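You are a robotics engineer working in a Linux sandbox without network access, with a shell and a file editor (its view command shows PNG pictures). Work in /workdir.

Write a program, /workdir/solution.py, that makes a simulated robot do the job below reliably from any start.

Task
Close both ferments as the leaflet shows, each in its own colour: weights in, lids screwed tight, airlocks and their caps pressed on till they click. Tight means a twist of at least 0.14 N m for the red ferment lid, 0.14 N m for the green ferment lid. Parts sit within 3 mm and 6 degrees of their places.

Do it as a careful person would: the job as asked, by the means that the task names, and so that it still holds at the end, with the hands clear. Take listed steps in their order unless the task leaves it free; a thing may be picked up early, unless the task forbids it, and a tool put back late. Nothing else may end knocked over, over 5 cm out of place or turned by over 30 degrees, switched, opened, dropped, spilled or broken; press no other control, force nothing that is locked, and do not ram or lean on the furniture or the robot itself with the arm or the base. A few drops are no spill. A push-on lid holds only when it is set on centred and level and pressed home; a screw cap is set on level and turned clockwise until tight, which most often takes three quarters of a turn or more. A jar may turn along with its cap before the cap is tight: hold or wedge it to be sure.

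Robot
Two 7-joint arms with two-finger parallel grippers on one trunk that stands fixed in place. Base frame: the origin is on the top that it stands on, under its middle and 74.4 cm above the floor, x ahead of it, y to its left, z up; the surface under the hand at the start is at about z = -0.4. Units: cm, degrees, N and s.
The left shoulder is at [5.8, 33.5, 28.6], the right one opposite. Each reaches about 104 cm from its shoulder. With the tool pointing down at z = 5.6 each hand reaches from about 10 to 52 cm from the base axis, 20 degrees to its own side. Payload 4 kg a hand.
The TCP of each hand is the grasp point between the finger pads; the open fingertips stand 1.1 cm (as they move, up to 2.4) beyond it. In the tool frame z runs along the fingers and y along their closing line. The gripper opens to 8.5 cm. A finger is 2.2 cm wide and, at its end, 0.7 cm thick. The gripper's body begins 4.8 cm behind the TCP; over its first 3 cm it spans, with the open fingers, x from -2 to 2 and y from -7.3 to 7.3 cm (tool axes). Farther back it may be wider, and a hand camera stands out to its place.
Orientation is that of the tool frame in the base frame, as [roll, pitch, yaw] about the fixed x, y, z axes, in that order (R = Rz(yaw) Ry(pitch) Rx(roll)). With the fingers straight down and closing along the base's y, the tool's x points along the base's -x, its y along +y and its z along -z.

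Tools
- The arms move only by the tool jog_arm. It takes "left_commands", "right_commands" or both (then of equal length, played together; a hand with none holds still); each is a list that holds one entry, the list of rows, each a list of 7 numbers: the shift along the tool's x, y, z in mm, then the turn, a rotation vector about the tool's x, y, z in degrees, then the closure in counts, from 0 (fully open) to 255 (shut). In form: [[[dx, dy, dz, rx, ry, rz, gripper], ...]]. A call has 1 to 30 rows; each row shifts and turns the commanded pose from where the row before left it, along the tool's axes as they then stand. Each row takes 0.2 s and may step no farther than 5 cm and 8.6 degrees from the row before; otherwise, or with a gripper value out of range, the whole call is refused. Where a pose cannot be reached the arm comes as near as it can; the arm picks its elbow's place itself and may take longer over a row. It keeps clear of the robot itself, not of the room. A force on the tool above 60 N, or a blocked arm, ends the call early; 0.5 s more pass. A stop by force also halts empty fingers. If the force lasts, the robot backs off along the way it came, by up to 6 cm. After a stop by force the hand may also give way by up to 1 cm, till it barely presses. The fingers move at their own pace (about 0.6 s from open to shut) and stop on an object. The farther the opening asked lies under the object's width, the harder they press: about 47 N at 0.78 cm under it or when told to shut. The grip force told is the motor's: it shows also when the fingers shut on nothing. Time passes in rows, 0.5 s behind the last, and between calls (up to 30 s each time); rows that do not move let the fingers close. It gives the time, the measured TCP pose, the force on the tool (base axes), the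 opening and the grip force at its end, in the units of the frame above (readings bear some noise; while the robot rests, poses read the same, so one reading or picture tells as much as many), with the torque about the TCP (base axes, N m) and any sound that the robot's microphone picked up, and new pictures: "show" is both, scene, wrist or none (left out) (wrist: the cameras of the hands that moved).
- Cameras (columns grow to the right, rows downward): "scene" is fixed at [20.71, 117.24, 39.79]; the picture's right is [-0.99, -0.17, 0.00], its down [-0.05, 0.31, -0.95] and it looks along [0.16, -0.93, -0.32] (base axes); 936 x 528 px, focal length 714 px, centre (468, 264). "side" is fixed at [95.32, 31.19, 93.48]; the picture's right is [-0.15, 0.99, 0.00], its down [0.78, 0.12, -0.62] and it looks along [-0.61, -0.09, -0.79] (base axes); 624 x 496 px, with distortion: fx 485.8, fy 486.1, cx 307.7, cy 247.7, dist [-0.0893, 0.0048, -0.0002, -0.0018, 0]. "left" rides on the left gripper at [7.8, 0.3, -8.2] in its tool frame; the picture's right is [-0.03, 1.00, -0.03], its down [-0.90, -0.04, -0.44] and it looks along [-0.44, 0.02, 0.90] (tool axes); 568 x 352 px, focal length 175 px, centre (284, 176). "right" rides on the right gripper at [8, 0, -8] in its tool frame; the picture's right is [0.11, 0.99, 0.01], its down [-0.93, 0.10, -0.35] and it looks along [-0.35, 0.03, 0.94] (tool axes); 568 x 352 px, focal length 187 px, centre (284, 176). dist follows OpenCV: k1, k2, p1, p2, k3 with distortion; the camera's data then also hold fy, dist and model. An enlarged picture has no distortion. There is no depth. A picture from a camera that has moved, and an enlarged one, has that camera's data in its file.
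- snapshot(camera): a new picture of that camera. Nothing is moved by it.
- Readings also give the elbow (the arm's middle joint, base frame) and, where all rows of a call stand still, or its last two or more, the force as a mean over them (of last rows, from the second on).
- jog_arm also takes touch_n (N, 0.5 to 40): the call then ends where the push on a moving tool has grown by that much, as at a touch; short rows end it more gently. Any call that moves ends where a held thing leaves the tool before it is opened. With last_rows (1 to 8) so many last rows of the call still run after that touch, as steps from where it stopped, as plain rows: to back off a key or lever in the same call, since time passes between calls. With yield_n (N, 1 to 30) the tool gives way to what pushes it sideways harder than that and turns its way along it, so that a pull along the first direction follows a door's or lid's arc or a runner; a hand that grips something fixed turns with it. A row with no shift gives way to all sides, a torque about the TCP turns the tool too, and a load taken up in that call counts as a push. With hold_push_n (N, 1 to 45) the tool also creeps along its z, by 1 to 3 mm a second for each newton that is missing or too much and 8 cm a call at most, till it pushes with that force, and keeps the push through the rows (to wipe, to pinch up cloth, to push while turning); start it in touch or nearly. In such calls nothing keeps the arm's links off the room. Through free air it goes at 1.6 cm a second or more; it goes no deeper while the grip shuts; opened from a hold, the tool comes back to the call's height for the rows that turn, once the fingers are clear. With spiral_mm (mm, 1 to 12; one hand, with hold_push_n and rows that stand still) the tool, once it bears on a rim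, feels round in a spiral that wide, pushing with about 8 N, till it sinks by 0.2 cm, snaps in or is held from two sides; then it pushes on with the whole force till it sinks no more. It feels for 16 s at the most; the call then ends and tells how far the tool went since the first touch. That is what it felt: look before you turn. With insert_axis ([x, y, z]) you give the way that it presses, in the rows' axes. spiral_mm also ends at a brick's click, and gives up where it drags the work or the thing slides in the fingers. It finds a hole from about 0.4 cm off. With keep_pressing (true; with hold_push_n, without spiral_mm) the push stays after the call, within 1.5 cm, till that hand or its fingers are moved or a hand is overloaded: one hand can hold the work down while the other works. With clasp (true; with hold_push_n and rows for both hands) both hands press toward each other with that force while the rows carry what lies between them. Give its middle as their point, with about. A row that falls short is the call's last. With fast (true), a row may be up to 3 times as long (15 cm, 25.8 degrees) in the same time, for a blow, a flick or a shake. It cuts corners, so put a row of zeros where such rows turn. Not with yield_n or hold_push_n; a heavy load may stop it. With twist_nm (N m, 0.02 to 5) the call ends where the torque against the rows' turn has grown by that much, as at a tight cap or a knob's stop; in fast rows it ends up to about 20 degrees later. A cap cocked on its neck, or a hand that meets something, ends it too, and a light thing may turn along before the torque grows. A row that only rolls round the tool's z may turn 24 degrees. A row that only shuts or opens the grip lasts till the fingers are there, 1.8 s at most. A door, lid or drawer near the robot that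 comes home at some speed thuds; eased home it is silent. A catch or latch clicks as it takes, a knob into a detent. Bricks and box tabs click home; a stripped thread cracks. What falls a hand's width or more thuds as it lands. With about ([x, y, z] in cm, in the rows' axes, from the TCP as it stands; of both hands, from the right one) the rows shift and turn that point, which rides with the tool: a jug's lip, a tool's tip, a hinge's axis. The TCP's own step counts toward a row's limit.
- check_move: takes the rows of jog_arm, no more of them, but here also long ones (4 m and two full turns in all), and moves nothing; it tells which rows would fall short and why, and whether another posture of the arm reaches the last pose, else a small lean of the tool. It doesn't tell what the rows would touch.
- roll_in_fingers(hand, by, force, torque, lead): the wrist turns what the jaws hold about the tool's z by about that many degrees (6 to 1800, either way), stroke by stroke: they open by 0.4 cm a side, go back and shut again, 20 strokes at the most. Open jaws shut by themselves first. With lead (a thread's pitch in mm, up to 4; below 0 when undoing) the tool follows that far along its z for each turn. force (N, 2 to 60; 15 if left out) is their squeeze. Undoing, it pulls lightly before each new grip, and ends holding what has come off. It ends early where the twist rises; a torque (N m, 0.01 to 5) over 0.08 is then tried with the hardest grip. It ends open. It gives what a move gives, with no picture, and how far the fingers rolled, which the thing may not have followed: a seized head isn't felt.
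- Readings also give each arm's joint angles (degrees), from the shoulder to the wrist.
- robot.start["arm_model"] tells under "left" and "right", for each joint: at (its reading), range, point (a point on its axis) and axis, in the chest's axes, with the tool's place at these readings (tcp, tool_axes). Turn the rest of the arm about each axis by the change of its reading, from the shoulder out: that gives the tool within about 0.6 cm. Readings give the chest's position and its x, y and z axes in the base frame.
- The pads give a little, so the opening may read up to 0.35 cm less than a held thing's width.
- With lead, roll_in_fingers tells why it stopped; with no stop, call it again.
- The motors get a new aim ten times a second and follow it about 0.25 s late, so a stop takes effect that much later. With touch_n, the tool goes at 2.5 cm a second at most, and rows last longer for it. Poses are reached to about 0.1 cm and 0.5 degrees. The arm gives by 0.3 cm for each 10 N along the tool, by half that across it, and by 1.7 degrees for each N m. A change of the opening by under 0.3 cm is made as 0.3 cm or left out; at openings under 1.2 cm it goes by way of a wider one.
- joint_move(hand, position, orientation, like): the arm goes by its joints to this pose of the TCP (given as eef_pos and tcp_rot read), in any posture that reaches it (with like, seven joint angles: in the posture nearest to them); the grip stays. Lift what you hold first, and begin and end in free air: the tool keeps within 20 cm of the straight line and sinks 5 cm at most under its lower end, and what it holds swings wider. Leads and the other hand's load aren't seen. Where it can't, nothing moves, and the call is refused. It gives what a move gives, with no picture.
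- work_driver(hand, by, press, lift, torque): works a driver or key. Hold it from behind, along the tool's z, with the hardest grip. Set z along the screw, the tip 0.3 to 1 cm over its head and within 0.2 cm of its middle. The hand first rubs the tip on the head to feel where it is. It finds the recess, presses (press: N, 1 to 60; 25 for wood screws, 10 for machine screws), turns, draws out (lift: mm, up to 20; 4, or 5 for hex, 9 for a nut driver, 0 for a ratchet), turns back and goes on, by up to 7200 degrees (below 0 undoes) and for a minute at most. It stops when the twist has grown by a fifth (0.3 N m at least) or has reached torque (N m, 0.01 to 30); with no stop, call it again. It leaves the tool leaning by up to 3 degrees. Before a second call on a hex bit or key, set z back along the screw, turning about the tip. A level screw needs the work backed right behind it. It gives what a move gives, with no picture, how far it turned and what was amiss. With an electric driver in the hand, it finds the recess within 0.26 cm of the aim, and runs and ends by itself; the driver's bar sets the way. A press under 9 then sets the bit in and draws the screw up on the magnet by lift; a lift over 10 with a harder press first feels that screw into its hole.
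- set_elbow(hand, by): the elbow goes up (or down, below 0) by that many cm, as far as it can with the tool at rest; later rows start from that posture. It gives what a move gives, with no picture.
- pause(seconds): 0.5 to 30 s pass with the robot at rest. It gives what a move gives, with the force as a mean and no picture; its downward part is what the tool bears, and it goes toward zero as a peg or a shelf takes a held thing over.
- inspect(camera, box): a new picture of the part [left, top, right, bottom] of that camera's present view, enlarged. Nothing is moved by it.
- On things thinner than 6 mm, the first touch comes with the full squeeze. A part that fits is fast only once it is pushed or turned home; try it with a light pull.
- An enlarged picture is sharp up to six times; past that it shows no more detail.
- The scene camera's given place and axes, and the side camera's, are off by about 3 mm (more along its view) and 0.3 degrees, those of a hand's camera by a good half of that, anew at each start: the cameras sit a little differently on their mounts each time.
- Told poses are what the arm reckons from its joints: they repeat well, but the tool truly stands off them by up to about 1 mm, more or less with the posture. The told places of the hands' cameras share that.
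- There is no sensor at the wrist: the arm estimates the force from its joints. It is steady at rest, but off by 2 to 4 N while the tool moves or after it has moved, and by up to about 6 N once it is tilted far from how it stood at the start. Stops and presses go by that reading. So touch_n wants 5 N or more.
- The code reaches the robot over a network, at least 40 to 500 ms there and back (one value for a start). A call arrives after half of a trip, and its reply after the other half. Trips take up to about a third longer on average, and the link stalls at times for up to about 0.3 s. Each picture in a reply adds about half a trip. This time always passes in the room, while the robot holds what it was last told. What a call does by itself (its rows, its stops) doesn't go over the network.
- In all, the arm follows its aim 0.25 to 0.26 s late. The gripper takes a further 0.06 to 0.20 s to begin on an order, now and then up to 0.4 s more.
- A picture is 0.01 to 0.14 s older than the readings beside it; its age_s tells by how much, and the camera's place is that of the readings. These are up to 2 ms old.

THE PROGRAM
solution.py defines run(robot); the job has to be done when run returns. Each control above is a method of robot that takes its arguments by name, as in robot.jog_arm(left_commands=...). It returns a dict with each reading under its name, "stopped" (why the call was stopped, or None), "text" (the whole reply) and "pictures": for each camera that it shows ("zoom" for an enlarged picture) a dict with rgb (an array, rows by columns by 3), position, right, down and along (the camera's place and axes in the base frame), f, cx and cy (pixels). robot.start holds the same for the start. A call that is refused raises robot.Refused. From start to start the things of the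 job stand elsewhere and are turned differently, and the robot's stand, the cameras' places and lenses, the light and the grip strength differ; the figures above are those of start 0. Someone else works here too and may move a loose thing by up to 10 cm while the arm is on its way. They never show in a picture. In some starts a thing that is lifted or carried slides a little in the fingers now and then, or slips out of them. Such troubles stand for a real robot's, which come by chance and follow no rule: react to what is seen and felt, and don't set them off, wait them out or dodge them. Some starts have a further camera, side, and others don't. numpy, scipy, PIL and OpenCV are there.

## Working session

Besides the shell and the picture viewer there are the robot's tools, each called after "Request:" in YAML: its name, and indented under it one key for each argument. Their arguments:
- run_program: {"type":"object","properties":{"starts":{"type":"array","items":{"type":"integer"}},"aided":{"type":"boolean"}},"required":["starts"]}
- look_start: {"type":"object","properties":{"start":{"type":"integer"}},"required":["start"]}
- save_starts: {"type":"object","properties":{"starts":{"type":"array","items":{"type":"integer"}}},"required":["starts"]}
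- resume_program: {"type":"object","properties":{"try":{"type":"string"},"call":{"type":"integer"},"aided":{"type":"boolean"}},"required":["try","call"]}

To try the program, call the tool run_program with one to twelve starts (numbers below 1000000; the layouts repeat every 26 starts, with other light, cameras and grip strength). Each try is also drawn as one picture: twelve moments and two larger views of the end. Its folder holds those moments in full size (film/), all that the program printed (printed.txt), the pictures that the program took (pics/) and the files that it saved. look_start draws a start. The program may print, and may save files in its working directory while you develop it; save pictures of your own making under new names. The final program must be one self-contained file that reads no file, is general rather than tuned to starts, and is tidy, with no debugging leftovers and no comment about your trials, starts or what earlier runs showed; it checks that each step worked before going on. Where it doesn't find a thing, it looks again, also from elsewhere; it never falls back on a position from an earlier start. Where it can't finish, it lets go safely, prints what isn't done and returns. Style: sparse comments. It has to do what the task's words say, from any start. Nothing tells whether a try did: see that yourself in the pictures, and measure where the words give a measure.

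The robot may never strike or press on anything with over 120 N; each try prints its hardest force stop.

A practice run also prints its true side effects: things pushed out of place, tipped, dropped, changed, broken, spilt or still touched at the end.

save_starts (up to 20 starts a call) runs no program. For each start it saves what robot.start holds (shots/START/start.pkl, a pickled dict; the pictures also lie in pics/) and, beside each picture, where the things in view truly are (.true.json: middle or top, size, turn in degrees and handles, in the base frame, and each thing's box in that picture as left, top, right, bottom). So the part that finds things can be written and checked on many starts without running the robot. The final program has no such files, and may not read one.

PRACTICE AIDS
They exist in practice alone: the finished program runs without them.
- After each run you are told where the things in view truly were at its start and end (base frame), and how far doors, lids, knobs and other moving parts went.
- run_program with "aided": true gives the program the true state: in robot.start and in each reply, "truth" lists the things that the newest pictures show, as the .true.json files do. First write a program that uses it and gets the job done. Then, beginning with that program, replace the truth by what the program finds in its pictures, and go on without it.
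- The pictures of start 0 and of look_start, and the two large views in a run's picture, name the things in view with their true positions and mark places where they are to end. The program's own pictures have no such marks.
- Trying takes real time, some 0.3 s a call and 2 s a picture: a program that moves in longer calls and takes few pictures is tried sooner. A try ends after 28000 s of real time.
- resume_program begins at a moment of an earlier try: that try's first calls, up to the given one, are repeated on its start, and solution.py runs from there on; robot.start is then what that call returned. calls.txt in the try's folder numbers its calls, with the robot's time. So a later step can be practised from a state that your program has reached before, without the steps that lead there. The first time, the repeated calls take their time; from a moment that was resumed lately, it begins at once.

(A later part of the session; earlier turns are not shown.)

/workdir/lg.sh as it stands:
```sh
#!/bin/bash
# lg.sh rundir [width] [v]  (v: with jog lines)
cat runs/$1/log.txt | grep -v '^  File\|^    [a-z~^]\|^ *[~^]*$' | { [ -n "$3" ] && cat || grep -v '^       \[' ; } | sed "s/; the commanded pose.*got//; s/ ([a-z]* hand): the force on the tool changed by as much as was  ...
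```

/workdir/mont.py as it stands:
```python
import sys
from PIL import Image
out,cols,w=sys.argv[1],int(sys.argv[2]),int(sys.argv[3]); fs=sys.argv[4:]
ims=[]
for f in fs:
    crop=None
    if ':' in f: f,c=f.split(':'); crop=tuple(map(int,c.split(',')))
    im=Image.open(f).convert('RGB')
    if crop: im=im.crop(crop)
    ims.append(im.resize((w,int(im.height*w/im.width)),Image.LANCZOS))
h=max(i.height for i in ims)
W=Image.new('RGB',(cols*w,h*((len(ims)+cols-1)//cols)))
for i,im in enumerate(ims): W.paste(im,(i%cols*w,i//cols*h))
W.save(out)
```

Request:
run_program:
  starts: [0,16,17]
  aided: true

```text
start 0: the program ran to its end; ended at 519 s after 340 calls; force stops 0; side effects: none; picture: runs/017_start0/film.png
truly, at the start (base frame, cm): ferment stand middle [23.6, 6.3, 1.3], turned -124.0 degrees; chilli jar middle [38.1, 38.5, 6.6], turned -90.0 degrees; pickle weight middle [24.2, 36.6, 2.2], turned 21.0 degrees; airlock bell middle [38.5, 56.6, 2.7], turned 11.0 degrees; gherkin jar middle [27.5, -31.2, 6.6], turned -105.0 degrees; pickle weight middle [18.3, -30.1, 2.2], turned -99.0 degrees; airlock bell middle [31.2, -11.5, 2.7], turned 69.0 degrees; red ferment lid middle [24.5, 46.0, 1.6], turned -45.0 degrees; red airlock middle [39.4, 47.1, 5.1], turned -99.0 degrees; red airlock cap middle [30.6, 61.4, 1.1], turned 35.0 degrees; green ferment lid middle [19.7, -21.2, 1.8], turned -99.0 degrees; green airlock middle [44.6, -19.3, 1.2], turned -6.0 degrees; green airlock cap middle [16.4, -9.7, 1.1], turned -6.0 degrees; chilli board middle [34.7, 47.3, 0.8], turned -99.0 degrees; ferment leaflet middle [65.9, 44.7, 12.9], turned -104.0 degrees; butter muslin middle [59.4, 12.0, 2.8], its own corners [[46.6, 15.9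, 3.5], [54.4, 4.8, 0.1], [59.1, 0.4, 1.7], [59.3, 12.6, 6.2]], 28% lying open
truly, at the end (base frame, cm): ferment stand middle [23.6, 6.3, 1.3], turned -124.0 degrees; chilli jar middle [27.1, 10.7, 6.9], turned -160.0 degrees; pickle weight middle [27.0, 10.8, 10.3], turned -33.0 degrees; airlock bell middle [38.5, 56.6, 2.7], turned 11.0 degrees; gherkin jar middle [20.8, 1.5, 6.9], turned -80.0 degrees; pickle weight middle [20.9, 1.5, 10.3], turned -104.0 degrees; airlock bell middle [31.2, -11.5, 2.7], turned 69.0 degrees; red ferment lid middle [27.1, 10.7, 12.4], turned 88.0 degrees; red airlock middle [39.4, 47.1, 5.1], turned -99.0 degrees; red airlock cap middle [30.6, 61.5, 1.1], turned 35.0 degrees; green ferment lid middle [19.7, -21.2, 1.8], turned -99.0 degrees; green airlock middle [44.6, -19.3, 1.2], turned -6.0 degrees; green airlock cap middle [16.4, -9.7, 1.1], turned -6.0 degrees; address label middle [12.8, -73.2, 7.1], turned -99.0 degrees; enamel tray middle [57.1, 8.9, 0.9], turned -96.0 degrees; butter muslin middle [59.4, 12.0, 2.8], its own corners [[46.6, 15.9, 3.5], [54.4, 4.8, 0.1], [59.1, 0.4, 1.7], [59.3, 12.6, 6.2]], 28% lying open

start 16: the program ran to its end; ended at 425 s after 309 calls; force stops 0; side effects: none; picture: runs/017_start16/film.png
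truly, at the start (base frame, cm): ferment stand middle [26.6, -11.5, 1.0], turned -62.0 degrees; chilli jar middle [30.0, 19.6, 6.3], turned 63.0 degrees; pickle weight middle [20.8, 17.7, 1.9], turned 5.0 degrees; airlock bell middle [29.3, 35.3, 2.4], turned -46.0 degrees; gherkin jar middle [40.7, -50.2, 6.3], turned -94.0 degrees; pickle weight middle [31.5, -50.8, 1.9], turned -88.0 degrees; airlock bell middle [41.9, -33.6, 2.4], turned 27.0 degrees; red ferment lid middle [18.9, 26.4, 1.5], turned 168.0 degrees; red airlock middle [32.9, 36.0, 2.1], turned -82.0 degrees; red airlock cap middle [21.3, 37.4, 1.2], turned -76.0 degrees; green ferment lid middle [31.3, -41.8, 1.5], turned -88.0 degrees; green airlock middle [40.5, -41.5, 4.8], turned -88.0 degrees; green airlock cap middle [32.2, -31.5, 1.2], turned 119.0 degrees; enamel tray middle [53.4, -7.3, 0.6], turned -62.0 degrees; butter muslin middle [53.6, -3.5, 2.5], its own corners [[41.0, -7.7, 3.4], [53.6, -12.1, -0.2], [59.8, -13.2, 1.4], [53.1, -3.0, 5.9]], 28% lying open; blue t-shirt middle [65.6, -41.0, 2.6], its own corners (two of the hem, then the upper outer ends) [[74.2, -39.1, -0.5], [67.1, -41.5, -0.6], [59.8, -31.9, -0.6], [72.2, -48.0, -0.6]], the middle of its top edge [56.6, -39.7, -0.4], 21% lying open
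truly, at the end (base frame, cm): ferment stand middle [26.6, -11.5, 1.0], turned -62.0 degrees; chilli jar middle [24.1, -6.3, 6.6], turned 89.0 degrees; pickle weight middle [24.0, -6.4, 10.0], turned -71.0 degrees; airlock bell middle [29.3, 35.3, 2.4], turned -46.0 degrees; gherkin jar middle [29.6, -16.2, 6.6], turned -5.0 degrees; pickle weight middle [29.6, -16.2, 10.0], turned -29.0 degrees; airlock bell middle [41.9, -33.6, 2.4], turned 27.0 degrees; red ferment lid middle [24.1, -6.3, 12.3], turned -25.0 degrees; red airlock middle [33.2, 36.1, 2.1], turned 9.0 degrees; red airlock cap middle [21.3, 37.4, 1.2], turned -76.0 degrees; green ferment lid middle [31.3, -41.8, 1.5], turned -88.0 degrees; green airlock middle [40.5, -41.5, 4.8], turned -88.0 degrees; green airlock cap middle [32.2, -31.5, 1.2], turned 119.0 degrees; butter muslin middle [53.6, -3.5, 2.5], its own corners [[41.0, -7.7, 3.4], [53.6, -12.1, -0.2], [59.8, -13.2, 1.4], [53.1, -3.0, 5.9]], 28% lying open; enamel tray middle [53.4, -7.3, 0.6], turned -62.0 degrees; chilli board middle [27.0, 28.4, 0.5], turned -83.0 degrees

start 17: the program ran to its end; ended at 1170 s after 832 calls; force stops 0; side effects: none; picture: runs/017_start17/film.png
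truly, at the start (base frame, cm): ferment stand middle [21.6, 1.8, 1.5], turned -63.0 degrees; chilli jar middle [43.1, 20.7, 2.8], turned 83.0 degrees; pickle weight middle [25.7, 23.9, 2.5], turned -115.0 degrees; airlock bell middle [27.4, 41.7, 3.0], turned 63.0 degrees; gherkin jar middle [24.6, -46.0, 6.8], turned -104.0 degrees; pickle weight middle [15.4, -45.1, 2.5], turned -98.0 degrees; airlock bell middle [29.1, -22.5, 0.9], turned 174.0 degrees; red ferment lid middle [27.3, 47.1, 1.8], turned -154.0 degrees; red airlock middle [20.9, 32.1, 2.7], turned -97.0 degrees; red airlock cap middle [39.9, 40.3, 1.4], turned 70.0 degrees; green ferment lid middle [16.6, -36.2, 2.1], turned -98.0 degrees; green airlock middle [24.2, -27.4, 2.7], turned -111.0 degrees; green airlock cap middle [16.6, -26.3, 1.7], turned -126.0 degrees; ferment leaflet middle [59.4, 32.2, 13.1], turned -88.0 degrees; butter muslin middle [55.3, -1.4, 3.0], its own corners [[42.6, 2.4, 3.7], [50.3, -8.6, 0.3], [55.1, -13.0, 1.8], [55.2, -0.8, 6.4]], 28% lying open; chilli board middle [28.4, 33.0, 1.1], turned -102.0 degrees
truly, at the end (base frame, cm): ferment stand middle [21.6, 1.8, 1.5], turned -63.0 degrees; chilli jar middle [19.4, 6.8, 7.1], turned -96.0 degrees; pickle weight middle [19.2, 6.7, 10.6], turned -103.0 degrees; airlock bell middle [27.4, 41.6, 3.0], turned 63.0 degrees; gherkin jar middle [24.4, -3.1, 7.1], turned -40.0 degrees; pickle weight middle [24.9, -45.8, 2.5], turned -92.0 degrees; airlock bell middle [29.1, -22.5, 0.9], turned 174.0 degrees; red ferment lid middle [19.4, 6.8, 12.6], turned -48.0 degrees; red airlock middle [20.9, 32.3, 2.7], turned 84.0 degrees; red airlock cap middle [39.9, 40.3, 1.4], turned 70.0 degrees; green ferment lid middle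 [16.6, -36.2, 2.1], turned -98.0 degrees; green airlock middle [24.1, -27.6, 2.7], turned -121.0 degrees; green airlock cap middle [16.6, -26.3, 1.7], turned -126.0 degrees; chilli board middle [28.4, 33.0, 1.1], turned -102.0 degrees; address label middle [10.1, -86.3, 7.4], turned -98.0 degrees; enamel tray middle [53.0, -4.5, 1.1], turned -96.0 degrees
```

```bash
cd /workdir; ./lg.sh 017_start0 230 | tail -62; ./lg.sh 017_start0 230 v | tail -45
```

```text
 taken m 0.82
 load [169 258s] m 0.82 0.82 0.82 moved [-0.01 0.01 0.01] 0.18 at [24.1 36.64 7.23] tilt 0.5 err [ 0. 0.04 -0.07] true tilt 0
 confirm [180 276s] True m 0.85 0.77 0.85 0.86 0.85 at [32.96 25.34 1.05] tilt 0.0 err [ 0.06 -0.06 0.05] true tilt 0 
 pick [181 278s] left cost 0.53 lean 0.00 tooltilt 0.00 open 3.58 [ 10. 16. -7. 132. 4. 33. 10.]
 taken m 0.86
 carrier [193 292s] m 0.68 0.68 moved [ 0.02 0. -0.03] at [27.1 10.69 6.86] tilt 0.0 err [ 0.1 -0.01 -0.04] true tilt 0
 load [195 294s] m 0.83 0.85 0.85 moved [0.02 0.01 0.01] 0.17 at [27.08 10.6 16.46] tilt 0.2 err [ 0.08 -0.1 -0.04] true tilt 0
 seated [208 311s] True m 0.77 [-0.22 0.1 0.02]
 DONE [208 311s] true foot on carrier [-0.1 0. 7.75] tilt 0 yaw -13.00 -139.00
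[208 311s] 470r == green weight
 confirm [215 327s] True m 0.86 0.67 0.86 0.85 0.81 at [ 18.39 -30.1 2.21] tilt 0.0 err [0.09 0. 0.01] true tilt 0 
 pick [216 329s] right cost 4.51 lean 40.00 tooltilt 40.00 open 3.58 STAGE [ -9. 36. -4. 119. -4. 65. -7.]
 taken m 0.72
 load [224 338s] m 0.63 0.69 0.69 moved [-0.12 -0.01 0.08] 2.68 at [ 18.35 -30.06 7.18] tilt 2.4 err [ 0.05 0.04 -0.02] true tilt 1
 confirm [237 364s] True m 0.88 0.85 0.88 0.88 0.86 at [ 27.71 -31.01 2.24] tilt 0.0 err [ 0.01 -0.01 0.04] true tilt 0 
 pick [238 366s] left cost 1.02 lean 0.00 tooltilt 0.00 open 3.58 [ 71. 60. -0. 39. 0. 80. -27.]
 taken m 0.89
 carrier [249 379s] m 0.60 0.58 moved [ 0.13 -0.08 0.01] at [20.93 1.42 6.79] tilt 0.0 err [ 0.13 -0.08 -0.11] true tilt 0
 load [251 381s] m 0.80 0.84 0.84 moved [ 0.01 0.01 -0. ] 1.29 at [20.96 1.41 16.42] tilt 1.4 err [ 0.06 -0.09 0.02] true tilt 1
 seated [266 401s] True m 0.77 [-0.05 -0. 0.02]
 DONE [266 401s] true foot on carrier [0.1 0. 7.75] tilt 0 yaw -104.00 -80.00
[266 401s] 597r == red lid
 confirm [271 412s] True m 0.87 0.45 0.87 0.88 at [24.5 46.06 1.64] tilt 19.1 err [0. 0.06 0.04] true tilt 19 
 pick [272 415s] left cost 4.84 lean 40.00 tooltilt 27.85 open 8.30 STAGE [-45. 34. -2. 112. -4. 61. 19.]
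 taken m 0.86
 load [280 424s] m 0.73 0.74 0.53 moved [0.05 0.01 0.03] 0.34 at [24.49 46.08 6.67] tilt 19.0 err [0.09 0.08 0.07] true tilt 19
 confirm [290 441s] True m 0.85 0.38 0.85 0.85 0.85 at [32.45 39.52 1.91] tilt 0.0 err [0.05 0.02 0.11] true tilt 0 
 pick [291 443s] left cost 0.94 lean 0.00 tooltilt 0.00 open 8.30 [-23. 16. -11. 134. 6. 31. 7.]
 taken m 0.87
 carrier [303 459s] m 0.58 0.56 moved [-0.18 0.11 0. ] at [26.92 10.8 6.86] tilt 0.0 err [ 0.02 -0. -0.04] true tilt 0
 load [305 462s] m 0.90 0.90 0.90 moved [0.01 0.01 0.03] 0.07 at [26.89 10.79 16.03] tilt 0.2 err [ 0.09 -0.11 0.03] true tilt 0
 wound 443.00
CRASH Traceback (most recent call last):
> File "solution.py", line 1860, in run
> try: _J['job'].run()
> ~~~~~~~~~~~~~^^
> File "solution.py", line 1715, in run
> self.attempt(part)
> ~~~~~~~~~~~~^^^^^^
> File "solution.py", line 1697, in attempt
> self.fit(part)
> ~~~~~~~~^^^^^^
> File "solution.py", line 1786, in g
> try: r = f(self, *a, **k)
> ~^^^^^^^^^^^^^^^
> File "solution.py", line 1668, in fit
> if join(hand, self.line_up(hand)):
> ~~~~^^^^^^^^^^^^^^^^^^^^^^^^^^
> File "solution.py", line 1786, in g
> try: r = f(self, *a, **k)
> ~^^^^^^^^^^^^^^^
> File "solution.py", line 1631, in screw_on
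> torque, height = self.tighten(hand, lid)
> ~~~~~~~~~~~~^^^^^^^^^^^
> File "solution.py", line 1786, in g
> try: r = f(self, *a, **k)
> ~^^^^^^^^^^^^^^^
> File "solution.py", line 1619, in tighten
> height = self.bear_on(hand, lid, np.zeros(1))
>TypeError: Job.bear_on() takes 3 positional arguments but 4 were given
>
[340 519s] END 799.72
 load [305 462s] m 0.90 0.90 0.90 moved [0.01 0.01 0.03] 0.07 at [26.89 10.79 16.03] tilt 0.2 err [ 0.09 -0.11 0.03] true tilt 0
 [309 468s] l 12 t8 [27.02 10.78 14.07] F [ 0. -1.3 0.9] Mz -0.11 w 6.08 46.40 j7 2 ["stopped in row 12 TOUCH"] short 0.60
 [310 469s] l 4 t8 [26.99 10.8 14.07] F [ 1.7 -0.5 -0.2] Mz -0.13 w 6.08 46.80 j7 2 ["stopped in row 4 TOUCH"] short 0.60
 [311 474s] l 21 {'hold_push_n': 13} [26.92 10.85 13.86] F [ 0.3 2.2 11. ] Mz -0.04 w 6.08 46.90 j7 141 short 0.39
 [312 476s] l 1 [26.9 10.87 13.86] F [ 1.7 0.6 -0.1] Mz -0.08 w 7.48 0.00 j7 141 
 [318 486s] l 1 [26.99 10.88 13.87] F [ 1.6 0.7 -0.2] Mz -0.16 w 6.08 46.20 j7 -58 
 [319 492s] l 28 {'hold_push_n': 13} [26.95 10.78 13.62] F [ 1.5 -0.4 9.7] Mz -0.03 w 6.08 46.60 j7 115 short 0.14
 [320 494s] l 1 [26.94 10.78 13.62] F [ 3.1 -1.1 -0.5] Mz -0.08 w 7.44 0.10 j7 115 
 [326 500s] l 1 [26.97 10.78 13.65] F [ 1.5 0.3 -1.2] Mz -0.16 w 5.96 36.20 j7 95 
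 [327 502s] l 9 {'hold_push_n': 13} [26.97 10.8 13.56] F [ 1.2 1. 13.8] Mz -0.02 w 5.96 37.00 j7 152 short 0.08
 [328 504s] l 1 [26.94 10.82 13.55] F [ 2.8 -1.3 0.1] Mz -0.18 w 7.36 0.00 j7 151 
 [332 508s] l 1 [26.9 10.77 13.6 ] F [ 1.6 1.5 -0.6] Mz -0.08 w 5.96 36.30 j7 151 
 [333 509s] l 2 {'hold_push_n': 13} [27.1 10.68 13.57] F [ 2.3 2.6 13.9] Mz 0.02 w 5.96 37.60 j7 159 short 0.09
 [334 511s] l 1 [27.08 10.68 13.57] F [ 2.7 1.2 -1. ] Mz -0.13 w 7.36 0.20 j7 159 
 wound 443.00
CRASH Traceback (most recent call last):
> File "solution.py", line 1860, in run
> try: _J['job'].run()
> ~~~~~~~~~~~~~^^
> File "solution.py", line 1715, in run
> self.attempt(part)
> ~~~~~~~~~~~~^^^^^^
> File "solution.py", line 1697, in attempt
> self.fit(part)
> ~~~~~~~~^^^^^^
> File "solution.py", line 1786, in g
> try: r = f(self, *a, **k)
> ~^^^^^^^^^^^^^^^
> File "solution.py", line 1668, in fit
> if join(hand, self.line_up(hand)):
> ~~~~^^^^^^^^^^^^^^^^^^^^^^^^^^
> File "solution.py", line 1786, in g
> try: r = f(self, *a, **k)
> ~^^^^^^^^^^^^^^^
> File "solution.py", line 1631, in screw_on
> torque, height = self.tighten(hand, lid)
> ~~~~~~~~~~~~^^^^^^^^^^^
> File "solution.py", line 1786, in g
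> try: r = f(self, *a, **k)
> ~^^^^^^^^^^^^^^^
> File "solution.py", line 1619, in tighten
> height = self.bear_on(hand, lid, np.zeros(1))
>TypeError: Job.bear_on() takes 3 positional arguments but 4 were given
>
[340 519s] END 799.72
```

```bash
cd /workdir; ./lg.sh 017_start0 200 | head -24; ./lg.sh 017_start16 200 | grep -v '^>' 
```

```text
calib left [-0.17 -0.15 0.03] m 0.88
calib right [ 0.02 -0.08 0.2 ] m 0.87
[85 90s] survey table -0.26 stand [23.55 6.37 -0.26] 2
[85 90s] 171r == red jar
 confirm [94 139s] True m 0.72 0.39 0.72 0.71 0.72 at [38.2 38.52 6.5 ] tilt 0.0 err [ 0.1 0.02 -0.1 ] true tilt 0 
 pick [95 141s] left cost 0.28 lean 0.00 tooltilt 0.00 open 8.20 [-25. 14. -19. 118. 6. 49. -12.]
 taken m 0.63
 carrier [105 157s] m 0.80 0.78 moved [ 0.05 -0.09 -0.01] 
 load [107 160s] m 0.55 0.55 0.55 moved [-0.05 -0.01 -0.05] 0.38 at [27.06 10.67 11.28] tilt 0.4 err [ 0.06 -0.03 -0.02] true tilt 0
 seated [118 176s] True m 0.75 [-0.03 0.01 -0.01]
 DONE [118 176s] true foot on carrier [-0.09 0.02 0.22] tilt 0 yaw -139.00 None
[118 176s] 277r == green jar
 confirm [128 196s] True m 0.60 0.36 0.60 0.55 0.60 at [ 27.47 -31.18 6.45] tilt 0.0 err [-0.03 0.02 -0.15] true tilt 0 
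 pick [129 199s] right cost 0.79 lean 15.00 tooltilt 15.00 open 8.20 [ 5. 13. 3. 123. -2. 59. -2.]
 taken m 0.53
 carrier [140 214s] m 0.69 0.67 moved [ 0.02 0.07 -0.1 ] 
 load [142 216s] m 0.42 0.41 0.41 moved [ 0. -0.02 -0.05] 0.20 at [20.81 1.48 11.24] tilt 0.4 err [ 0.01 -0.02 -0.16] true tilt 0
 seated [154 234s] True m 0.72 [ 0.03 0.02 -0.01]
 DONE [154 234s] true foot on carrier [0. 0. 0.32] tilt 0 yaw -79.00 None
[154 234s] 360r == red weight
 confirm [161 250s] True m 0.83 0.80 0.83 0.80 0.83 at [24.19 36.56 2.2 ] tilt 0.0 err [-0.01 -0.04 -0. ] true tilt 0 
 pick [162 251s] left cost 4.37 lean 20.00 tooltilt 20.00 open 3.58 STAGE [-26. 22. -16. 125. 5. 53. -9.]
 taken m 0.82
 load [169 258s] m 0.82 0.82 0.82 moved [-0.01 0.01 0.01] 0.18 at [24.1 36.64 7.23] tilt 0.5 err [ 0. 0.04 -0.07] true tilt 0
calib left [ 0.09 0.09 -0. ] m 0.87
calib right [ 0.01 -0.1 0.24] m 0.87
[83 81s] survey table -0.72 stand [ 26.51 -11.48 -0.72] 2
[83 81s] 159r == red jar
 confirm [89 118s] True m 0.64 0.30 0.64 0.59 0.64 at [30.13 19.63 6.23] tilt 0.0 err [ 0.13 0.03 -0.07] true tilt 0 
 pick [90 120s] right cost 0.36 lean 0.00 tooltilt 0.00 open 8.20 [ 59. 43. -13. 68. 10. 70. -42.]
 taken m 0.59
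 carrier [101 133s] m 0.72 0.69 moved [0.06 0.1 0.13] 
 load [103 135s] m 0.39 0.43 0.42 moved [0.12 0.02 0.27] 0.78 at [24.24 -6.14 10.61] tilt 0.6 err [ 0.04 0.06 -0.09] true tilt 0
 seated [114 150s] True m 0.68 [-0.03 -0.11 -0. ]
 DONE [114 150s] true foot on carrier [-0.09 -0.15 0.24] tilt 0 yaw 94.00 None
[114 150s] 243r == green jar
 confirm [121 161s] True m 0.62 0.40 0.62 0.57 0.62 at [ 40.74 -50.28 6.21] tilt 0.0 err [ 0.04 -0.08 -0.09] true tilt 0 
 pick [122 163s] right cost 0.30 lean 0.00 tooltilt 0.00 open 8.20 [-30. 20. -4. 109. 2. 52. -6.]
 taken m 0.57
 carrier [135 181s] m 0.78 0.77 moved [-0.01 -0.01 0.05] 
 load [137 183s] m 0.44 0.43 0.44 moved [ 0.02 -0.05 -0.05] 0.39 at [ 29.48 -16.03 10.97] tilt 0.5 err [ 0.08 0.07 -0.13] true tilt 1
 seated [148 198s] True m 0.65 [ 0.09 0. -0.02]
 DONE [148 198s] true foot on carrier [ 0.06 -0.05 0.19] tilt 0 yaw -6.00 None
[148 198s] 319r == red weight
 confirm [152 204s] True m 0.86 0.81 0.86 0.87 0.86 at [20.9 17.69 2.03] tilt 0.0 err [ 0.1 -0.01 0.13] true tilt 0 
 pick [153 205s] right cost 1.08 lean 0.00 tooltilt 0.00 open 3.58 [ 75. 39. 3. 85. -2. 56. -57.]
 taken m 0.85
 carrier [161 215s] EXC m 0.86 0.85 moved [0. 0. 0.] at [24.29 -6.25 6.56] tilt 0.0 err [ 0.09 0.15 -0.04] true tilt 0
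Setback: the red weight slipped out.
 HUNT [170 227s] red weight at [30.45 -4.23 1.36] tilt 37.4 err [ 0.05 0.07 -0.24] true tilt 39 m 0.37 0.31 0.37 0.33 0.13 0.11
[170 227s] 360r == red weight
 confirm [176 239s] True m 0.78 0.64 0.79 0.79 at [30.29 -4.3 1.68] tilt 38.1 err [-0.11 -0. 0.08] true tilt 39 
 pick [177 241s] right cost 0.99 lean 0.00 tooltilt 38.09 open 3.58 [ 40. 58. -3. 64. -6. 95. 133.]
 taken m 0.81
 carrier [188 255s] m 0.60 0.59 moved [-0.2 -0.11 -0.02] at [24.09 -6.36 6.54] tilt 0.0 err [-0.11 0.04 -0.06] true tilt 0
 load [190 257s] m 0.84 0.84 0.84 moved [-0.01 -0. -0.01] 0.06 at [24.11 -6.36 16.22] tilt 0.2 err [ 0.01 0.04 -0.08] true tilt 1
 seated [204 276s] True m 0.74 [ 0.01 -0. 0.02]
 DONE [204 276s] true foot on carrier [ 0. -0.1 7.75] tilt 0 yaw -67.00 94.00
[204 276s] 431r == green weight
 confirm [210 285s] True m 0.86 0.84 0.86 0.86 0.86 at [ 31.58 -50.83 2.05] tilt 0.0 err [ 0.08 -0.03 0.15] true tilt 0 
 pick [211 286s] right cost 0.30 lean 0.00 tooltilt 0.00 open 3.58 [-29. 17. 8. 126. -4. 38. 10.]
 taken m 0.87
 carrier [222 299s] m 0.57 0.51 moved [ 0.12 0.01 -0.03] at [ 29.66 -16.13 6.58] tilt 0.0 err [ 0.06 0.07 -0.02] true tilt 0
 load [224 301s] m 0.81 0.84 0.84 moved [0.02 0. 0.03] 0.03 at [ 29.65 -16.12 16.14] tilt 0.2 err [0.05 0.08 0.04] true tilt 1
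 seated [239 319s] True m 0.77 [-0. -0.08 0.01]
 DONE [239 319s] true foot on carrier [0. 0. 7.75] tilt 0 yaw -29.00 -5.00
[239 319s] 501r == red lid
 confirm [247 336s] True m 0.90 0.58 0.90 0.87 0.90 at [18.98 26.34 1.6 ] tilt 0.0 err [ 0.08 -0.06 0.1 ] true tilt 0 
 pick [248 337s] left cost 4.95 lean 20.00 tooltilt 20.00 open 8.30 STAGE [ 22. 21. -8. 133. 4. 46. -3.]
 taken m 0.89
 load [256 346s] m 0.85 0.86 0.86 moved [0.02 0. 0.02] 0.16 at [18.98 26.34 6.62] tilt 0.1 err [ 0.08 -0.06 0.02] true tilt 0
Setback: the red lid slipped out.
 HUNT [266 358s] red lid at [21.91 26.22 1.64] tilt 0.6 err [0.01 0.02 0.14] true tilt 0 m 0.85 0.86 0.86 0.86 0.56 0.86
[266 358s] 550r == red lid
 confirm [274 378s] True m 0.88 0.41 0.88 0.87 0.88 at [22.04 26.23 1.63] tilt 0.0 err [0.14 0.03 0.13] true tilt 0 
 pick [275 380s] right cost 3.89 lean 0.00 tooltilt 0.00 open 8.30 [ 65. 53. -22. 63. 19. 67. -86.]
 taken m 0.85
 carrier [287 395s] m 0.58 0.53 moved [ 0.09 -0.03 0.02] at [24.18 -6.39 6.57] tilt 0.0 err [ 0.08 0.01 -0.03] true tilt 0
 load [289 397s] m 0.83 0.84 0.84 moved [-0.01 -0.01 0.05] 0.13 at [24.29 -6.47 15.84] tilt 0.3 err [0.09 0.03 0.04] true tilt 1
 wound 204.00
CRASH Traceback (most recent call last):
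[309 425s] END 663.41
```

```bash
cd /workdir; ./lg.sh 017_start17 200 | grep -v '^>' 
```

```text
calib left [-0.23 -0.15 -0.35] m 0.87
calib right [ 0.1 0.01 -0.13] m 0.87
[85 92s] survey table 0.07 stand [21.44 1.74 0.07] 2
[85 92s] 171r == red jar
 confirm [97 147s] True m 0.35 0.39 0.41 0.39 at [39.97 21.26 1.72] tilt 98.9 err [-3.13 0.56 -1.08] true tilt 90 
 pick [98 151s] left cost 8.41 lean 90.00 tooltilt 8.92 open 8.20 [ 2. 22. -25. 132. 31. 22. 136.]
 taken m 0.25
 carrier [111 175s] EXC m 0.00 0.00 moved [0. 0. 0.] 
Setback: the place for the red jar is not where it was.
 load [112 175s] EXC m 0.20 0.20 0.21 moved [0. 0. 0.] 0.00 at [19.2 -1.62 14.18] tilt 0.2 err [-0.1 -0.12 3.18] true tilt 167
[193 268s] survey table 0.03 stand [21.46 1.74 0.03] 2
[193 268s] 453r == red jar
 confirm [199 304s] True m 0.52 0.46 0.53 0.55 at [30.45 13.13 2.96] tilt 89.2 err [ 0.15 -0.07 0.06] true tilt 90 
 pick [200 306s] right cost 2.84 lean 72.00 tooltilt 17.25 open 8.20 [ 76. 43. 1. 83. 19. 60. -116.]
 taken m 0.49
 carrier [213 325s] m 0.70 0.69 moved [ 0.09 0.02 -0.23] 
 load [215 326s] m 0.41 0.49 0.50 moved [-0.12 -0.01 0.1 ] 0.15 at [19.15 6.83 11.39] tilt 0.0 err [-0.05 0.03 -0.01] true tilt 1
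 seated [227 345s] True m 0.59 [0.01 0.01 0.01]
 DONE [227 345s] true foot on carrier [-0.03 -0.02 0.35] tilt 0 yaw -80.00 None
[227 345s] 552r == green jar
 confirm [235 358s] True m 0.64 0.35 0.64 0.57 0.64 at [ 24.63 -46.05 6.72] tilt 0.0 err [ 0.03 -0.05 -0.08] true tilt 0 
 pick [236 361s] right cost 0.82 lean 15.00 tooltilt 15.00 open 8.20 [-36. 15. -3. 120. 2. 60. 2.]
 taken m 0.54
 carrier [244 372s] EXC m 0.64 0.54 moved [0. 0. 0.] 
Setback: the green jar slipped out.
 HUNT [255 389s] green jar at [ 37.85 -42.71 2.93] tilt 89.8 err [-0.05 0.09 0.03] true tilt 90 m 0.40 0.62 0.31 0.17 0.19 0.16
[255 389s] 614r == green jar
 confirm [261 398s] True m 0.53 0.33 0.53 0.49 at [ 37.93 -42.82 2.8 ] tilt 90.2 err [ 0.03 -0.02 -0.1 ] true tilt 90 
 pick [262 400s] right cost 2.19 lean 63.00 tooltilt 30.80 open 8.20 [-39. 43. -10. 94. -8. 71. 6.]
 taken m 0.44
 carrier [276 424s] m 0.76 0.77 moved [-0.07 -0.03 0.19] 
 load [278 425s] m 0.58 0.58 0.58 moved [ 0.03 0. -0.01] 0.40 at [24.3 -3. 11.6] tilt 0.3 err [0. 0. 0.1] true tilt 0
 seated [289 440s] True m 0.65 [-0.06 0.05 -0. ]
 DONE [289 440s] true foot on carrier [-0.02 -0.04 0.16] tilt 0 yaw -40.00 None
[289 440s] 692r == red weight
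 confirm [294 449s] True m 0.83 0.71 0.83 0.82 0.84 at [25.72 23.98 2.57] tilt 0.0 err [0.02 0.08 0.07] true tilt 0 
 pick [295 451s] right cost 0.97 lean 0.00 tooltilt 0.00 open 3.58 [ 70. 48. -1. 65. 1. 67. -41.]
 taken m 0.85
 carrier [306 464s] m 0.64 0.61 moved [ 0.08 -0.02 0.04] at [19.42 6.9 6.98] tilt 0.0 err [ 0.12 -0. -0.12] true tilt 0
 load [308 466s] m 0.78 0.78 0.78 moved [ 0.02 -0.01 0.02] 0.07 at [19.48 6.96 16.58] tilt 0.2 err [0.08 0.06 0.08] true tilt 0
 seated [323 486s] True m 0.68 [-0.06 0.03 0.02]
 DONE [323 486s] true foot on carrier [0.1 0. 7.85] tilt 0 yaw -87.00 -80.00
[323 486s] 763r == green weight
 confirm [327 494s] True m 0.83 0.62 0.83 0.84 0.79 at [ 15.47 -45.09 2.42] tilt 0.0 err [ 0.07 0.01 -0.08] true tilt 0 
 pick [328 496s] right cost 4.50 lean 40.00 tooltilt 40.00 open 3.58 STAGE [-22. 38. 23. 114. -5. 69. 19.]
 taken m 0.72
 load [335 504s] m 0.64 0.68 0.68 moved [-0.08 0. 0.03] 2.17 at [ 15.4 -45.04 7.25] tilt 2.2 err [ 0.1 -0.04 -0.05] true tilt 0
 confirm [346 520s] True m 0.85 0.75 0.85 0.83 0.83 at [ 24.93 -45.88 2.48] tilt 0.0 err [ 0.03 -0.08 -0.02] true tilt 0 
 pick [347 522s] right cost 4.36 lean 20.00 tooltilt 20.00 open 3.58 STAGE [-36. 25. -4. 118. 3. 57. 0.]
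 taken m 0.82
 load [355 531s] m 0.75 0.81 0.81 moved [-0.08 0.01 0.02] 2.38 at [ 25. -45.79 7.49] tilt 2.3 err [ 0.1 0.01 -0.01] true tilt 1
 confirm [365 544s] True m 0.85 0.77 0.84 0.81 0.84 at [ 24.94 -45.91 2.5 ] tilt 0.0 err [ 0.04 -0.01 -0. ] true tilt 0 
 pick [366 546s] right cost 4.36 lean 20.00 tooltilt 20.00 open 3.58 STAGE [-34. 25. -2. 118. 2. 58. 1.]
 taken m 0.84
 load [374 554s] m 0.76 0.81 0.81 moved [-0.06 0.01 0.05] 2.23 at [ 24.99 -45.89 7.51] tilt 2.0 err [ 0.09 -0.09 0.01] true tilt 0
 confirm [384 567s] True m 0.84 0.77 0.84 0.80 0.83 at [ 24.89 -45.82 2.46] tilt 0.0 err [ 0.09 -0.02 -0.04] true tilt 0 
 pick [385 569s] right cost 4.36 lean 20.00 tooltilt 20.00 open 3.58 STAGE [-34. 25. -2. 118. 2. 58. 2.]
 taken m 0.83
 load [392 577s] m 0.75 0.82 0.82 moved [-0.06 -0. 0.05] 2.24 at [ 24.91 -45.77 7.38] tilt 2.0 err [ 0.01 -0.07 -0.02] true tilt 0
Setback: the green weight does not come to lie so that it can be fitted.
 HUNT [407 597s] green weight at [ 24.89 -45.75 2.32] tilt 3.1 err [ 0.09 0.05 -0.18] true tilt 0 m 0.84 0.93 0.93 0.09 0.08 0.12
[407 597s] 927r == green weight
 confirm [412 604s] True m 0.86 0.80 0.86 0.85 0.86 at [ 24.9 -45.78 2.48] tilt 0.0 err [ 0.1 0.02 -0.02] true tilt 0 
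 pick [413 606s] right cost 4.36 lean 20.00 tooltilt 20.00 open 3.58 STAGE [-28. 25. 6. 118. -1. 57. 4.]
 taken m 0.83
 load [420 614s] m 0.77 0.81 0.81 moved [-0.02 0.01 0.05] 2.08 at [ 24.95 -45.77 7.49] tilt 1.8 err [ 0.05 -0.07 -0.01] true tilt 0
 confirm [430 628s] True m 0.83 0.78 0.83 0.81 0.84 at [ 24.94 -45.84 2.45] tilt 0.0 err [ 0.04 -0.04 -0.05] true tilt 0 
 pick [431 630s] right cost 4.36 lean 20.00 tooltilt 20.00 open 3.58 STAGE [-28. 25. 6. 118. -2. 58. 4.]
Setback: the green weight has moved.
 HUNT [444 646s] green weight at [ 18.87 -42.34 2.3 ] tilt 1.1 err [ 0.07 0.06 -0.2 ] true tilt 0 m 0.79 0.86 0.86 0.07 0.08 0.11
[444 646s] 991r == green weight
 confirm [448 651s] True m 0.84 0.77 0.84 0.83 0.84 at [ 18.91 -42.42 2.44] tilt 0.0 err [ 0.11 -0.02 -0.06] true tilt 0 
 pick [449 653s] right cost 4.54 lean 40.00 tooltilt 40.00 open 3.58 STAGE [-42. 39. -13. 110. 8. 71. -7.]
 taken m 0.74
 load [457 661s] m 0.64 0.68 0.68 moved [-0.1 0.01 0.1 ] 2.38 at [ 18.92 -42.3 7.34] tilt 2.4 err [ 0.12 -0. -0.06] true tilt 0
 confirm [467 676s] True m 0.84 0.74 0.84 0.82 0.84 at [ 24.89 -45.89 2.46] tilt 0.0 err [ 0.09 -0.09 -0.04] true tilt 0 
 pick [468 678s] right cost 4.36 lean 20.00 tooltilt 20.00 open 3.58 STAGE [-45. 26. -16. 117. 8. 58. -6.]
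 taken m 0.83
 load [476 686s] m 0.77 0.80 0.80 moved [-0.05 0. 0.03] 2.17 at [ 24.91 -45.88 7.41] tilt 2.1 err [ 0.01 -0.08 0.01] true tilt 0
 confirm [486 699s] True m 0.83 0.76 0.83 0.81 0.83 at [ 24.94 -45.86 2.48] tilt 0.0 err [ 0.04 -0.06 -0.02] true tilt 0 
 pick [487 701s] right cost 4.36 lean 20.00 tooltilt 20.00 open 3.58 STAGE [-45. 26. -16. 117. 8. 58. -6.]
 taken m 0.83
 load [495 710s] m 0.78 0.81 0.81 moved [-0.05 0.01 0.01] 2.16 at [ 24.98 -45.87 7.46] tilt 1.8 err [ 0.08 -0.07 -0.04] true tilt 0
 confirm [505 724s] True m 0.84 0.77 0.84 0.82 0.84 at [ 24.84 -45.84 2.46] tilt 0.0 err [ 0.04 -0.04 -0.04] true tilt 0 
 pick [506 726s] right cost 4.36 lean 20.00 tooltilt 20.00 open 3.58 STAGE [-45. 26. -16. 118. 8. 58. -6.]
 taken m 0.83
 load [514 735s] m 0.80 0.83 0.83 moved [-0.11 0. 0.02] 2.05 at [ 24.81 -45.82 7.5 ] tilt 2.4 err [ 0.01 -0.02 -0. ] true tilt 1
Setback: the green weight does not come to lie so that it can be fitted.
 HUNT [530 758s] green weight at [ 24.98 -45.8 2.35] tilt 3.2 err [ 0.08 -0. -0.15] true tilt 0 m 0.84 0.93 0.82 0.09 0.09 0.08
[530 758s] 1149r == green weight
 confirm [534 763s] True m 0.88 0.85 0.88 0.88 0.88 at [ 25. -45.87 2.53] tilt 0.0 err [ 0.1 -0.07 0.03] true tilt 0 
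 pick [535 765s] right cost 4.38 lean 20.00 tooltilt 20.00 open 3.58 STAGE [-24. 25. 12. 118. -4. 58. 8.]
 taken m 0.83
 load [543 774s] m 0.66 0.82 0.82 moved [0.1 0.01 0.28] 1.49 at [ 25.09 -45.85 7.23] tilt 1.4 err [ 0.09 -0.05 0.03] true tilt 0
 confirm [552 787s] True m 0.84 0.76 0.85 0.82 0.84 at [ 24.88 -45.86 2.45] tilt 0.0 err [ 0.08 -0.06 -0.05] true tilt 0 
 pick [553 789s] right cost 4.36 lean 20.00 tooltilt 20.00 open 3.58 STAGE [-24. 25. 12. 118. -4. 57. 8.]
 taken m 0.83
 load [561 798s] m 0.78 0.79 0.78 moved [ 0.03 -0. 0.01] 0.05 at [ 24.94 -45.88 7.51] tilt 0.1 err [ 0.04 -0.08 0.01] true tilt 0
 confirm [571 812s] True m 0.85 0.75 0.85 0.82 0.84 at [ 24.88 -45.83 2.42] tilt 0.0 err [ 0.08 -0.03 -0.08] true tilt 0 
 pick [572 813s] right cost 4.36 lean 20.00 tooltilt 20.00 open 3.58 STAGE [-24. 25. 12. 118. -4. 57. 8.]
 taken m 0.83
 load [579 822s] m 0.75 0.80 0.80 moved [-0.08 -0.03 -0.03] 1.80 at [ 24.81 -45.9 7.36] tilt 2.0 err [ 0.01 -0.1 -0.04] true tilt 0
 confirm [589 835s] True m 0.84 0.78 0.84 0.81 0.84 at [ 24.86 -45.93 2.44] tilt 0.0 err [ 0.06 -0.03 -0.06] true tilt 0 
 pick [590 838s] right cost 4.36 lean 20.00 tooltilt 20.00 open 3.58 STAGE [-24. 25. 12. 118. -4. 58. 9.]
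 taken m 0.83
 load [598 846s] m 0.78 0.81 0.80 moved [0.01 0. 0.01] 0.11 at [ 24.82 -45.96 7.45] tilt 0.5 err [ 0.02 -0.06 -0.05] true tilt 0
Setback: the green weight does not come to lie so that it can be fitted.
 HUNT [613 866s] green weight at [ 24.97 -45.81 2.34] tilt 2.8 err [ 0.07 -0.01 -0.16] true tilt 0 m 0.83 0.92 0.81 0.08 0.08 0.19
[613 866s] 1305r == green weight
 confirm [617 871s] True m 0.86 0.80 0.86 0.85 0.85 at [ 25. -45.84 2.49] tilt 0.0 err [ 0.1 -0.04 -0.01] true tilt 0 
 pick [618 873s] right cost 4.37 lean 20.00 tooltilt 20.00 open 3.58 STAGE [-35. 25. -4. 117. 3. 58. -1.]
 taken m 0.83
 load [626 882s] m 0.78 0.81 0.80 moved [-0.04 0. 0.08] 2.19 at [ 24.96 -45.9 7.45] tilt 1.9 err [ 0.06 -0.1 -0.05] true tilt 0
 confirm [636 896s] True m 0.84 0.77 0.84 0.80 0.83 at [ 24.87 -45.86 2.46] tilt 0.0 err [ 0.07 -0.06 -0.04] true tilt 0 
 pick [637 898s] right cost 4.36 lean 20.00 tooltilt 20.00 open 3.58 STAGE [-34. 25. -2. 117. 2. 58. 1.]
 taken m 0.83
 load [643 904s] m 0.79 0.82 0.82 moved [0.01 0.01 0. ] 0.15 at [ 24.86 -45.84 7.43] tilt 0.3 err [ 0.06 -0.04 -0.07] true tilt 0
 confirm [653 918s] True m 0.85 0.75 0.85 0.80 0.84 at [ 24.98 -45.83 2.45] tilt 0.0 err [ 0.08 -0.03 -0.05] true tilt 0 
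 pick [654 921s] right cost 4.36 lean 20.00 tooltilt 20.00 open 3.58 STAGE [-35. 25. -2. 118. 2. 57. 1.]
 taken m 0.82
 load [662 929s] m 0.77 0.81 0.81 moved [-0.08 0.01 0.03] 2.40 at [ 24.89 -45.77 7.44] tilt 2.1 err [ 0.09 -0.07 0.04] true tilt 1
 confirm [672 942s] True m 0.84 0.78 0.84 0.80 0.83 at [ 24.97 -45.89 2.47] tilt 0.0 err [ 0.07 0.01 -0.03] true tilt 0 
 pick [673 944s] right cost 4.36 lean 20.00 tooltilt 20.00 open 3.58 STAGE [-35. 25. -2. 117. 2. 58. 1.]
 taken m 0.83
 load [681 952s] m 0.61 0.81 0.83 moved [0.11 0. 0.33] 1.43 at [ 25.06 -45.87 7.16] tilt 1.4 err [ 0.06 -0.07 0.06] true tilt 0
Setback: the green weight does not come to lie so that it can be fitted.
 HUNT [696 974s] green weight at [ 24.92 -45.78 2.33] tilt 2.9 err [ 0.12 0.02 -0.17] true tilt 0 m 0.83 0.92 0.82 0.07 0.08 0.08
[696 974s] 1458r == green weight
 confirm [701 981s] True m 0.87 0.80 0.87 0.86 0.86 at [ 24.95 -45.82 2.53] tilt 0.0 err [ 0.15 -0.02 0.03] true tilt 0 
 pick [702 983s] right cost 4.36 lean 20.00 tooltilt 20.00 open 3.58 STAGE [-22. 25. 14. 118. -4. 58. 8.]
 taken m 0.83
 load [710 992s] m 0.77 0.81 0.80 moved [-0.03 0. 0.07] 2.13 at [ 24.87 -45.88 7.5 ] tilt 1.9 err [ 0.07 -0.08 0. ] true tilt 0
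 confirm [720 1006s] True m 0.83 0.76 0.83 0.80 0.84 at [ 24.95 -45.83 2.46] tilt 0.0 err [ 0.05 -0.03 -0.04] true tilt 0 
 pick [721 1008s] right cost 4.36 lean 20.00 tooltilt 20.00 open 3.58 STAGE [-22. 25. 14. 118. -4. 58. 9.]
 taken m 0.82
 load [728 1015s] m 0.78 0.80 0.78 moved [0.02 0. 0.01] 0.02 at [ 25.02 -45.87 7.51] tilt 0.1 err [ 0.02 -0.07 0.01] true tilt 0
 confirm [738 1028s] True m 0.85 0.75 0.85 0.81 0.84 at [ 24.91 -45.8 2.42] tilt 0.0 err [ 0.11 -0. -0.08] true tilt 0 
 pick [739 1030s] right cost 4.36 lean 20.00 tooltilt 20.00 open 3.58 STAGE [-22. 25. 14. 118. -5. 57. 9.]
 taken m 0.82
 load [747 1038s] m 0.76 0.79 0.79 moved [-0.1 -0. -0. ] 2.19 at [ 24.83 -45.84 7.48] tilt 2.3 err [ 0.03 -0.04 -0.02] true tilt 0
 confirm [757 1052s] True m 0.83 0.77 0.83 0.80 0.83 at [ 24.96 -45.92 2.44] tilt 0.0 err [ 0.06 -0.02 -0.06] true tilt 0 
 pick [758 1054s] right cost 4.36 lean 20.00 tooltilt 20.00 open 3.58 STAGE [-22. 25. 14. 118. -5. 57. 9.]
 taken m 0.83
 load [766 1063s] m 0.78 0.80 0.80 moved [0.03 0.01 0.02] 0.05 at [ 24.98 -45.92 7.42] tilt 0.3 err [ 0.08 -0.02 0.02] true tilt 0
Setback: the green weight does not come to lie so that it can be fitted.
[774 1075s] 1611r == red lid
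 confirm [780 1085s] True m 0.85 0.45 0.85 0.88 at [27.4 47.18 1.79] tilt 19.0 err [ 0.1 0.08 -0.01] true tilt 19 
 pick [781 1088s] left cost 0.58 lean 0.00 tooltilt 18.96 open 8.30 [-45. 27. 4. 120. -14. 51. -31.]
 taken m 0.89
 carrier [794 1108s] m 0.60 0.58 moved [-0.19 -0.2 -0. ] at [19.23 6.7 6.98] tilt 0.0 err [-0.07 -0.1 -0.12] true tilt 0
 load [796 1110s] m 0.87 0.87 0.87 moved [-0.01 0.01 0.02] 0.18 at [19.2 6.65 16.2 ] tilt 0.2 err [-0. -0.15 0. ] true tilt 1
 wound 448.00
CRASH Traceback (most recent call last):
[832 1170s] END 1771.16
```

```bash
cd /workdir; ./lg.sh 017_start16 250 v | grep -v '^>' | tail -16; cat dev/ds.py; ls runs/017_start17/dbg | head -20; python3 mont.py tmp/a.png 4 400 runs/017_start17/dbg/0097_* runs/017_start17/dbg/011[12]_* runs/017_start17/dbg/0199*
```

```text
 load [289 397s] m 0.83 0.84 0.84 moved [-0.01 -0.01 0.05] 0.13 at [24.29 -6.47 15.84] tilt 0.3 err [0.09 0.03 0.04] true tilt 1
 [293 403s] r 13 t8 [24.22 -6.42 13.79] F [-0.9 -0.7 2.9] Mz -0.02 w 6.04 45.70 j7 -30 ["stopped in row 13 TOUCH"] short 0.59
 [294 405s] r 4 t8 [24.18 -6.35 13.78] F [-1. -0.2 1.7] Mz 0.06 w 6.04 45.80 j7 -30 ["stopped in row 4 TOUCH"] short 0.58
 [295 410s] r 25 {'hold_push_n': 13} [24.11 -6.39 13.59] F [-2.2 -0.1 10.4] Mz -0.12 w 6.04 45.90 j7 -177 short 0.39
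 [296 412s] r 1 [24.11 -6.43 13.59] F [0.2 0.8 0. ] Mz -0.09 w 7.39 0.10 j7 -176 
 [301 417s] r 1 [24.22 -6.37 13.56] F [-0.7 0.4 1.2] Mz -0.02 w 6.04 45.60 j7 -167 
 [303 419s] r 34 {'hold_push_n': 13} [24.24 -6.34 13.54] F [-0.6 -0.4 11.7] Mz -0.02 w 6.04 46.10 j7 -176 ["right hand out of reach, approached as far as the arm can: row 1 (row 1: the arm would meet the robot's body; short by 0.0 cm and 8.0 degrees)
 [304 421s] r 1 [24.24 -6.34 13.54] F [0.2 0.2 1.6] Mz -0.03 w 7.39 0.10 j7 -176 
 [305 422s] r 2 [24.24 -6.34 13.54] F [0.2 0.2 1.6] Mz -0.03 w 7.39 0.20 j7 -176 ["right hand out of reach, approached as far as the arm can: row 1 (row 1: the arm would meet the robot's body; short by 0.7 cm and 0.0 degrees)"]
 wound 204.00
 [306 422s] r 1 [24.24 -6.34 13.54] F [0.2 0.3 1.6] Mz -0.03 w 7.39 0.10 j7 -176 ["right hand out of reach, approached as far as the arm can: row 1 (row 1: the arm would meet the robot's body; short by 1.5 cm and 0.0 degrees)"]
 [307 423s] r 4 [24.24 -6.34 13.54] F [0.2 0.3 1.6] Mz -0.03 w 7.39 0.10 j7 -176 ["right hand out of reach, approached as far as the arm can: row 1 (row 1: the arm would meet the robot's body; short by 0.0 cm and 3.0 degrees)"]
 [308 424s] r 4 [24.24 -6.34 13.54] F [0.2 0.2 1.6] Mz -0.03 w 7.39 0.00 j7 -176 ["right hand out of reach, approached as far as the arm can: row 1 (row 1: the arm would meet the robot's body; short by 0.0 cm and 3.0 degrees)"]
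 [309 425s] r 4 [24.24 -6.34 13.54] F [0.3 0.2 1.6] Mz -0.04 w 7.39 0.00 j7 -176 ["right hand out of reach, approached as far as the arm can: row 1 (row 1: the arm would meet the robot's body; short by 0.0 cm and 3.0 degrees)"]
CRASH Traceback (most recent call last):
[309 425s] END 663.41
import os,sys,pickle,time; sys.path.insert(0,'/workdir')
from lib import *
np.set_printoptions(precision=2,suppress=True,linewidth=200)
ALL=[0,1,2,3,4,5,6,7,8,9,11,12,13,17,19]
def dec(t): return dict(t,rgb=cv2.imdecode(t['rgb'],1))
def load(s):
    d=pickle.load(open(f'/workdir/data/survey{s}.pkl','rb')); vs=[]
    fn=f'/workdir/data/corr{s}.pkl'
    if not os.path.exists(fn): pickle.dump({p['side']:camera_correction(Pose(*p['pose']),[View(dec(t)) for t in p['tiles']]) for p in d['pads']},open(fn,'wb'))
    C=d['C']=pickle.load(open(fn,'rb'))
    for v in d['views']:
        w=View(stitch([dec(t) for t in v['tiles']]),C[v['side']][0]); p,R=v['pose']
        for b in tool_blocks(OPEN)[:9]: w.hide(p+b@R.T)
        w.side=v['side']; vs.append(w)
    return vs,list(d['truth'].values()),d
KN={'chilli jar':('jar','red'),'gherkin jar':('jar','green'),'pickle weight':('weight','pale'),'airlock bell':('bell','pale')}
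for c in('red','green'): KN.update({f'{c} ferment lid':('lid',c),f'{c} airlock':('airlock',c),f'{c} airlock cap':('cap',c)})
def crop(v,shape,pose,size=200,span=None,draw=True):
    P,px,n,l=v.trace(shape,pose); lo,hi=px.min(0),px.max(0); c=(lo+hi)/2; h=span or (hi-lo).max()*.65; k=size/2/h
    im=cv2.warpAffine(np.clip(v.rgb,0,255).astype(np.uint8)[...,::-1].copy(),np.c_[np.eye(2)*k,size/2-k*c],(size,size),flags=cv2.INTER_CUBIC)
    if draw:
        for q in px[(l>0)&v.shows(P)]: cv2.circle(im,tuple(int(round(x*16)) for x in (q-c)*k+size/2),14,(255,0,0),-1,cv2.LINE_AA,4)
    return im
def sheet(ims,cols,f='tmp/a.png'):
    ims=list(ims)
    while len(ims)%cols: ims.append(ims[0]*0)
    cv2.imwrite(f,np.vstack([np.hstack(ims[i:i+cols]) for i in range(0,len(ims),cols)]))
def label(im,t): cv2.putText(im,t,(2,12),0,.42,(0,0,0),3); cv2.putText(im,t,(2,12),0,.42,(255,255,255),1); return im
def readrec(d):
    f=open(d+'/rec.pkl','rb'); R=[]
    while True:
        try: R.append(pickle.load(f))
        except Exception: return R
NEW=[10,14,15,33,37,18]
def load2(s):
    d=f'/workdir/runs/010_start{s}'; R=readrec(d); I=pickle.load(open(d+'/idx.pkl','rb')); vs=[]; tris=[]; T={}
    pic=lambda n:dec(next(iter(R[n][2]['pictures'].values())))
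    for r in R:
        for t in r[2].get('truth',[]): T[t['name'],round(t['centre'][1]/8) if t['name'] in('pickle weight','airlock bell') else 0]=t
    def mk(p,c,cl): v=View(p,Pose(*c)); v.clear=cl; return v
    for o in I:
        tris.append([mk(pic(n),o['corr'],cl) for n,cl in o['tri']]); n,cl=o['pan']; vs.append(mk(stitch([pic(k) for k in range(n-3,n+1)]),o['corr'],cl))
    return vs,list(T.values()),tris
def fits(pattern,tag=''):
    import glob
    for fn in sorted(glob.glob(f'/workdir/runs/{pattern}/fits.pkl')):
        f=open(fn,'rb')
        while True:
            try: r=pickle.load(f)
            except Exception: break
            if not r['tag'].startswith(tag): continue
            for k in('pose','prior','tool'): r[k]=r[k] and Pose(r[k]['p'],r[k]['rot'])
            vs=[View(dec(v)) for v in r['views']]
            for v,w in zip(vs,r['views']): v.clear=cv2.imdecode(w['clear'],0)
            r['views']=vs; r['shape']=r['shape'] or None; r['run']=fn.split('/')[3]; yield r
0097_loc-jar_0.png
0097_loc-jar_1.png
0097_loc-jar_2.png
0111_for-jar_0.png
0111_for-jar_1.png
0112_held-jar_0.png
0199_loc-jar_0.png
0199_loc-jar_1.png
0199_loc-jar_2.png
0213_for-jar_0.png
0213_for-jar_1.png
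0215_held-jar_0.png
0227_in-jar_0.png
0227_in-jar_1.png
0235_loc-jar_0.png
0235_loc-jar_1.png
0235_loc-jar_2.png
0244_for-jar_0.png
0261_loc-jar_0.png
0261_loc-jar_1.png
```

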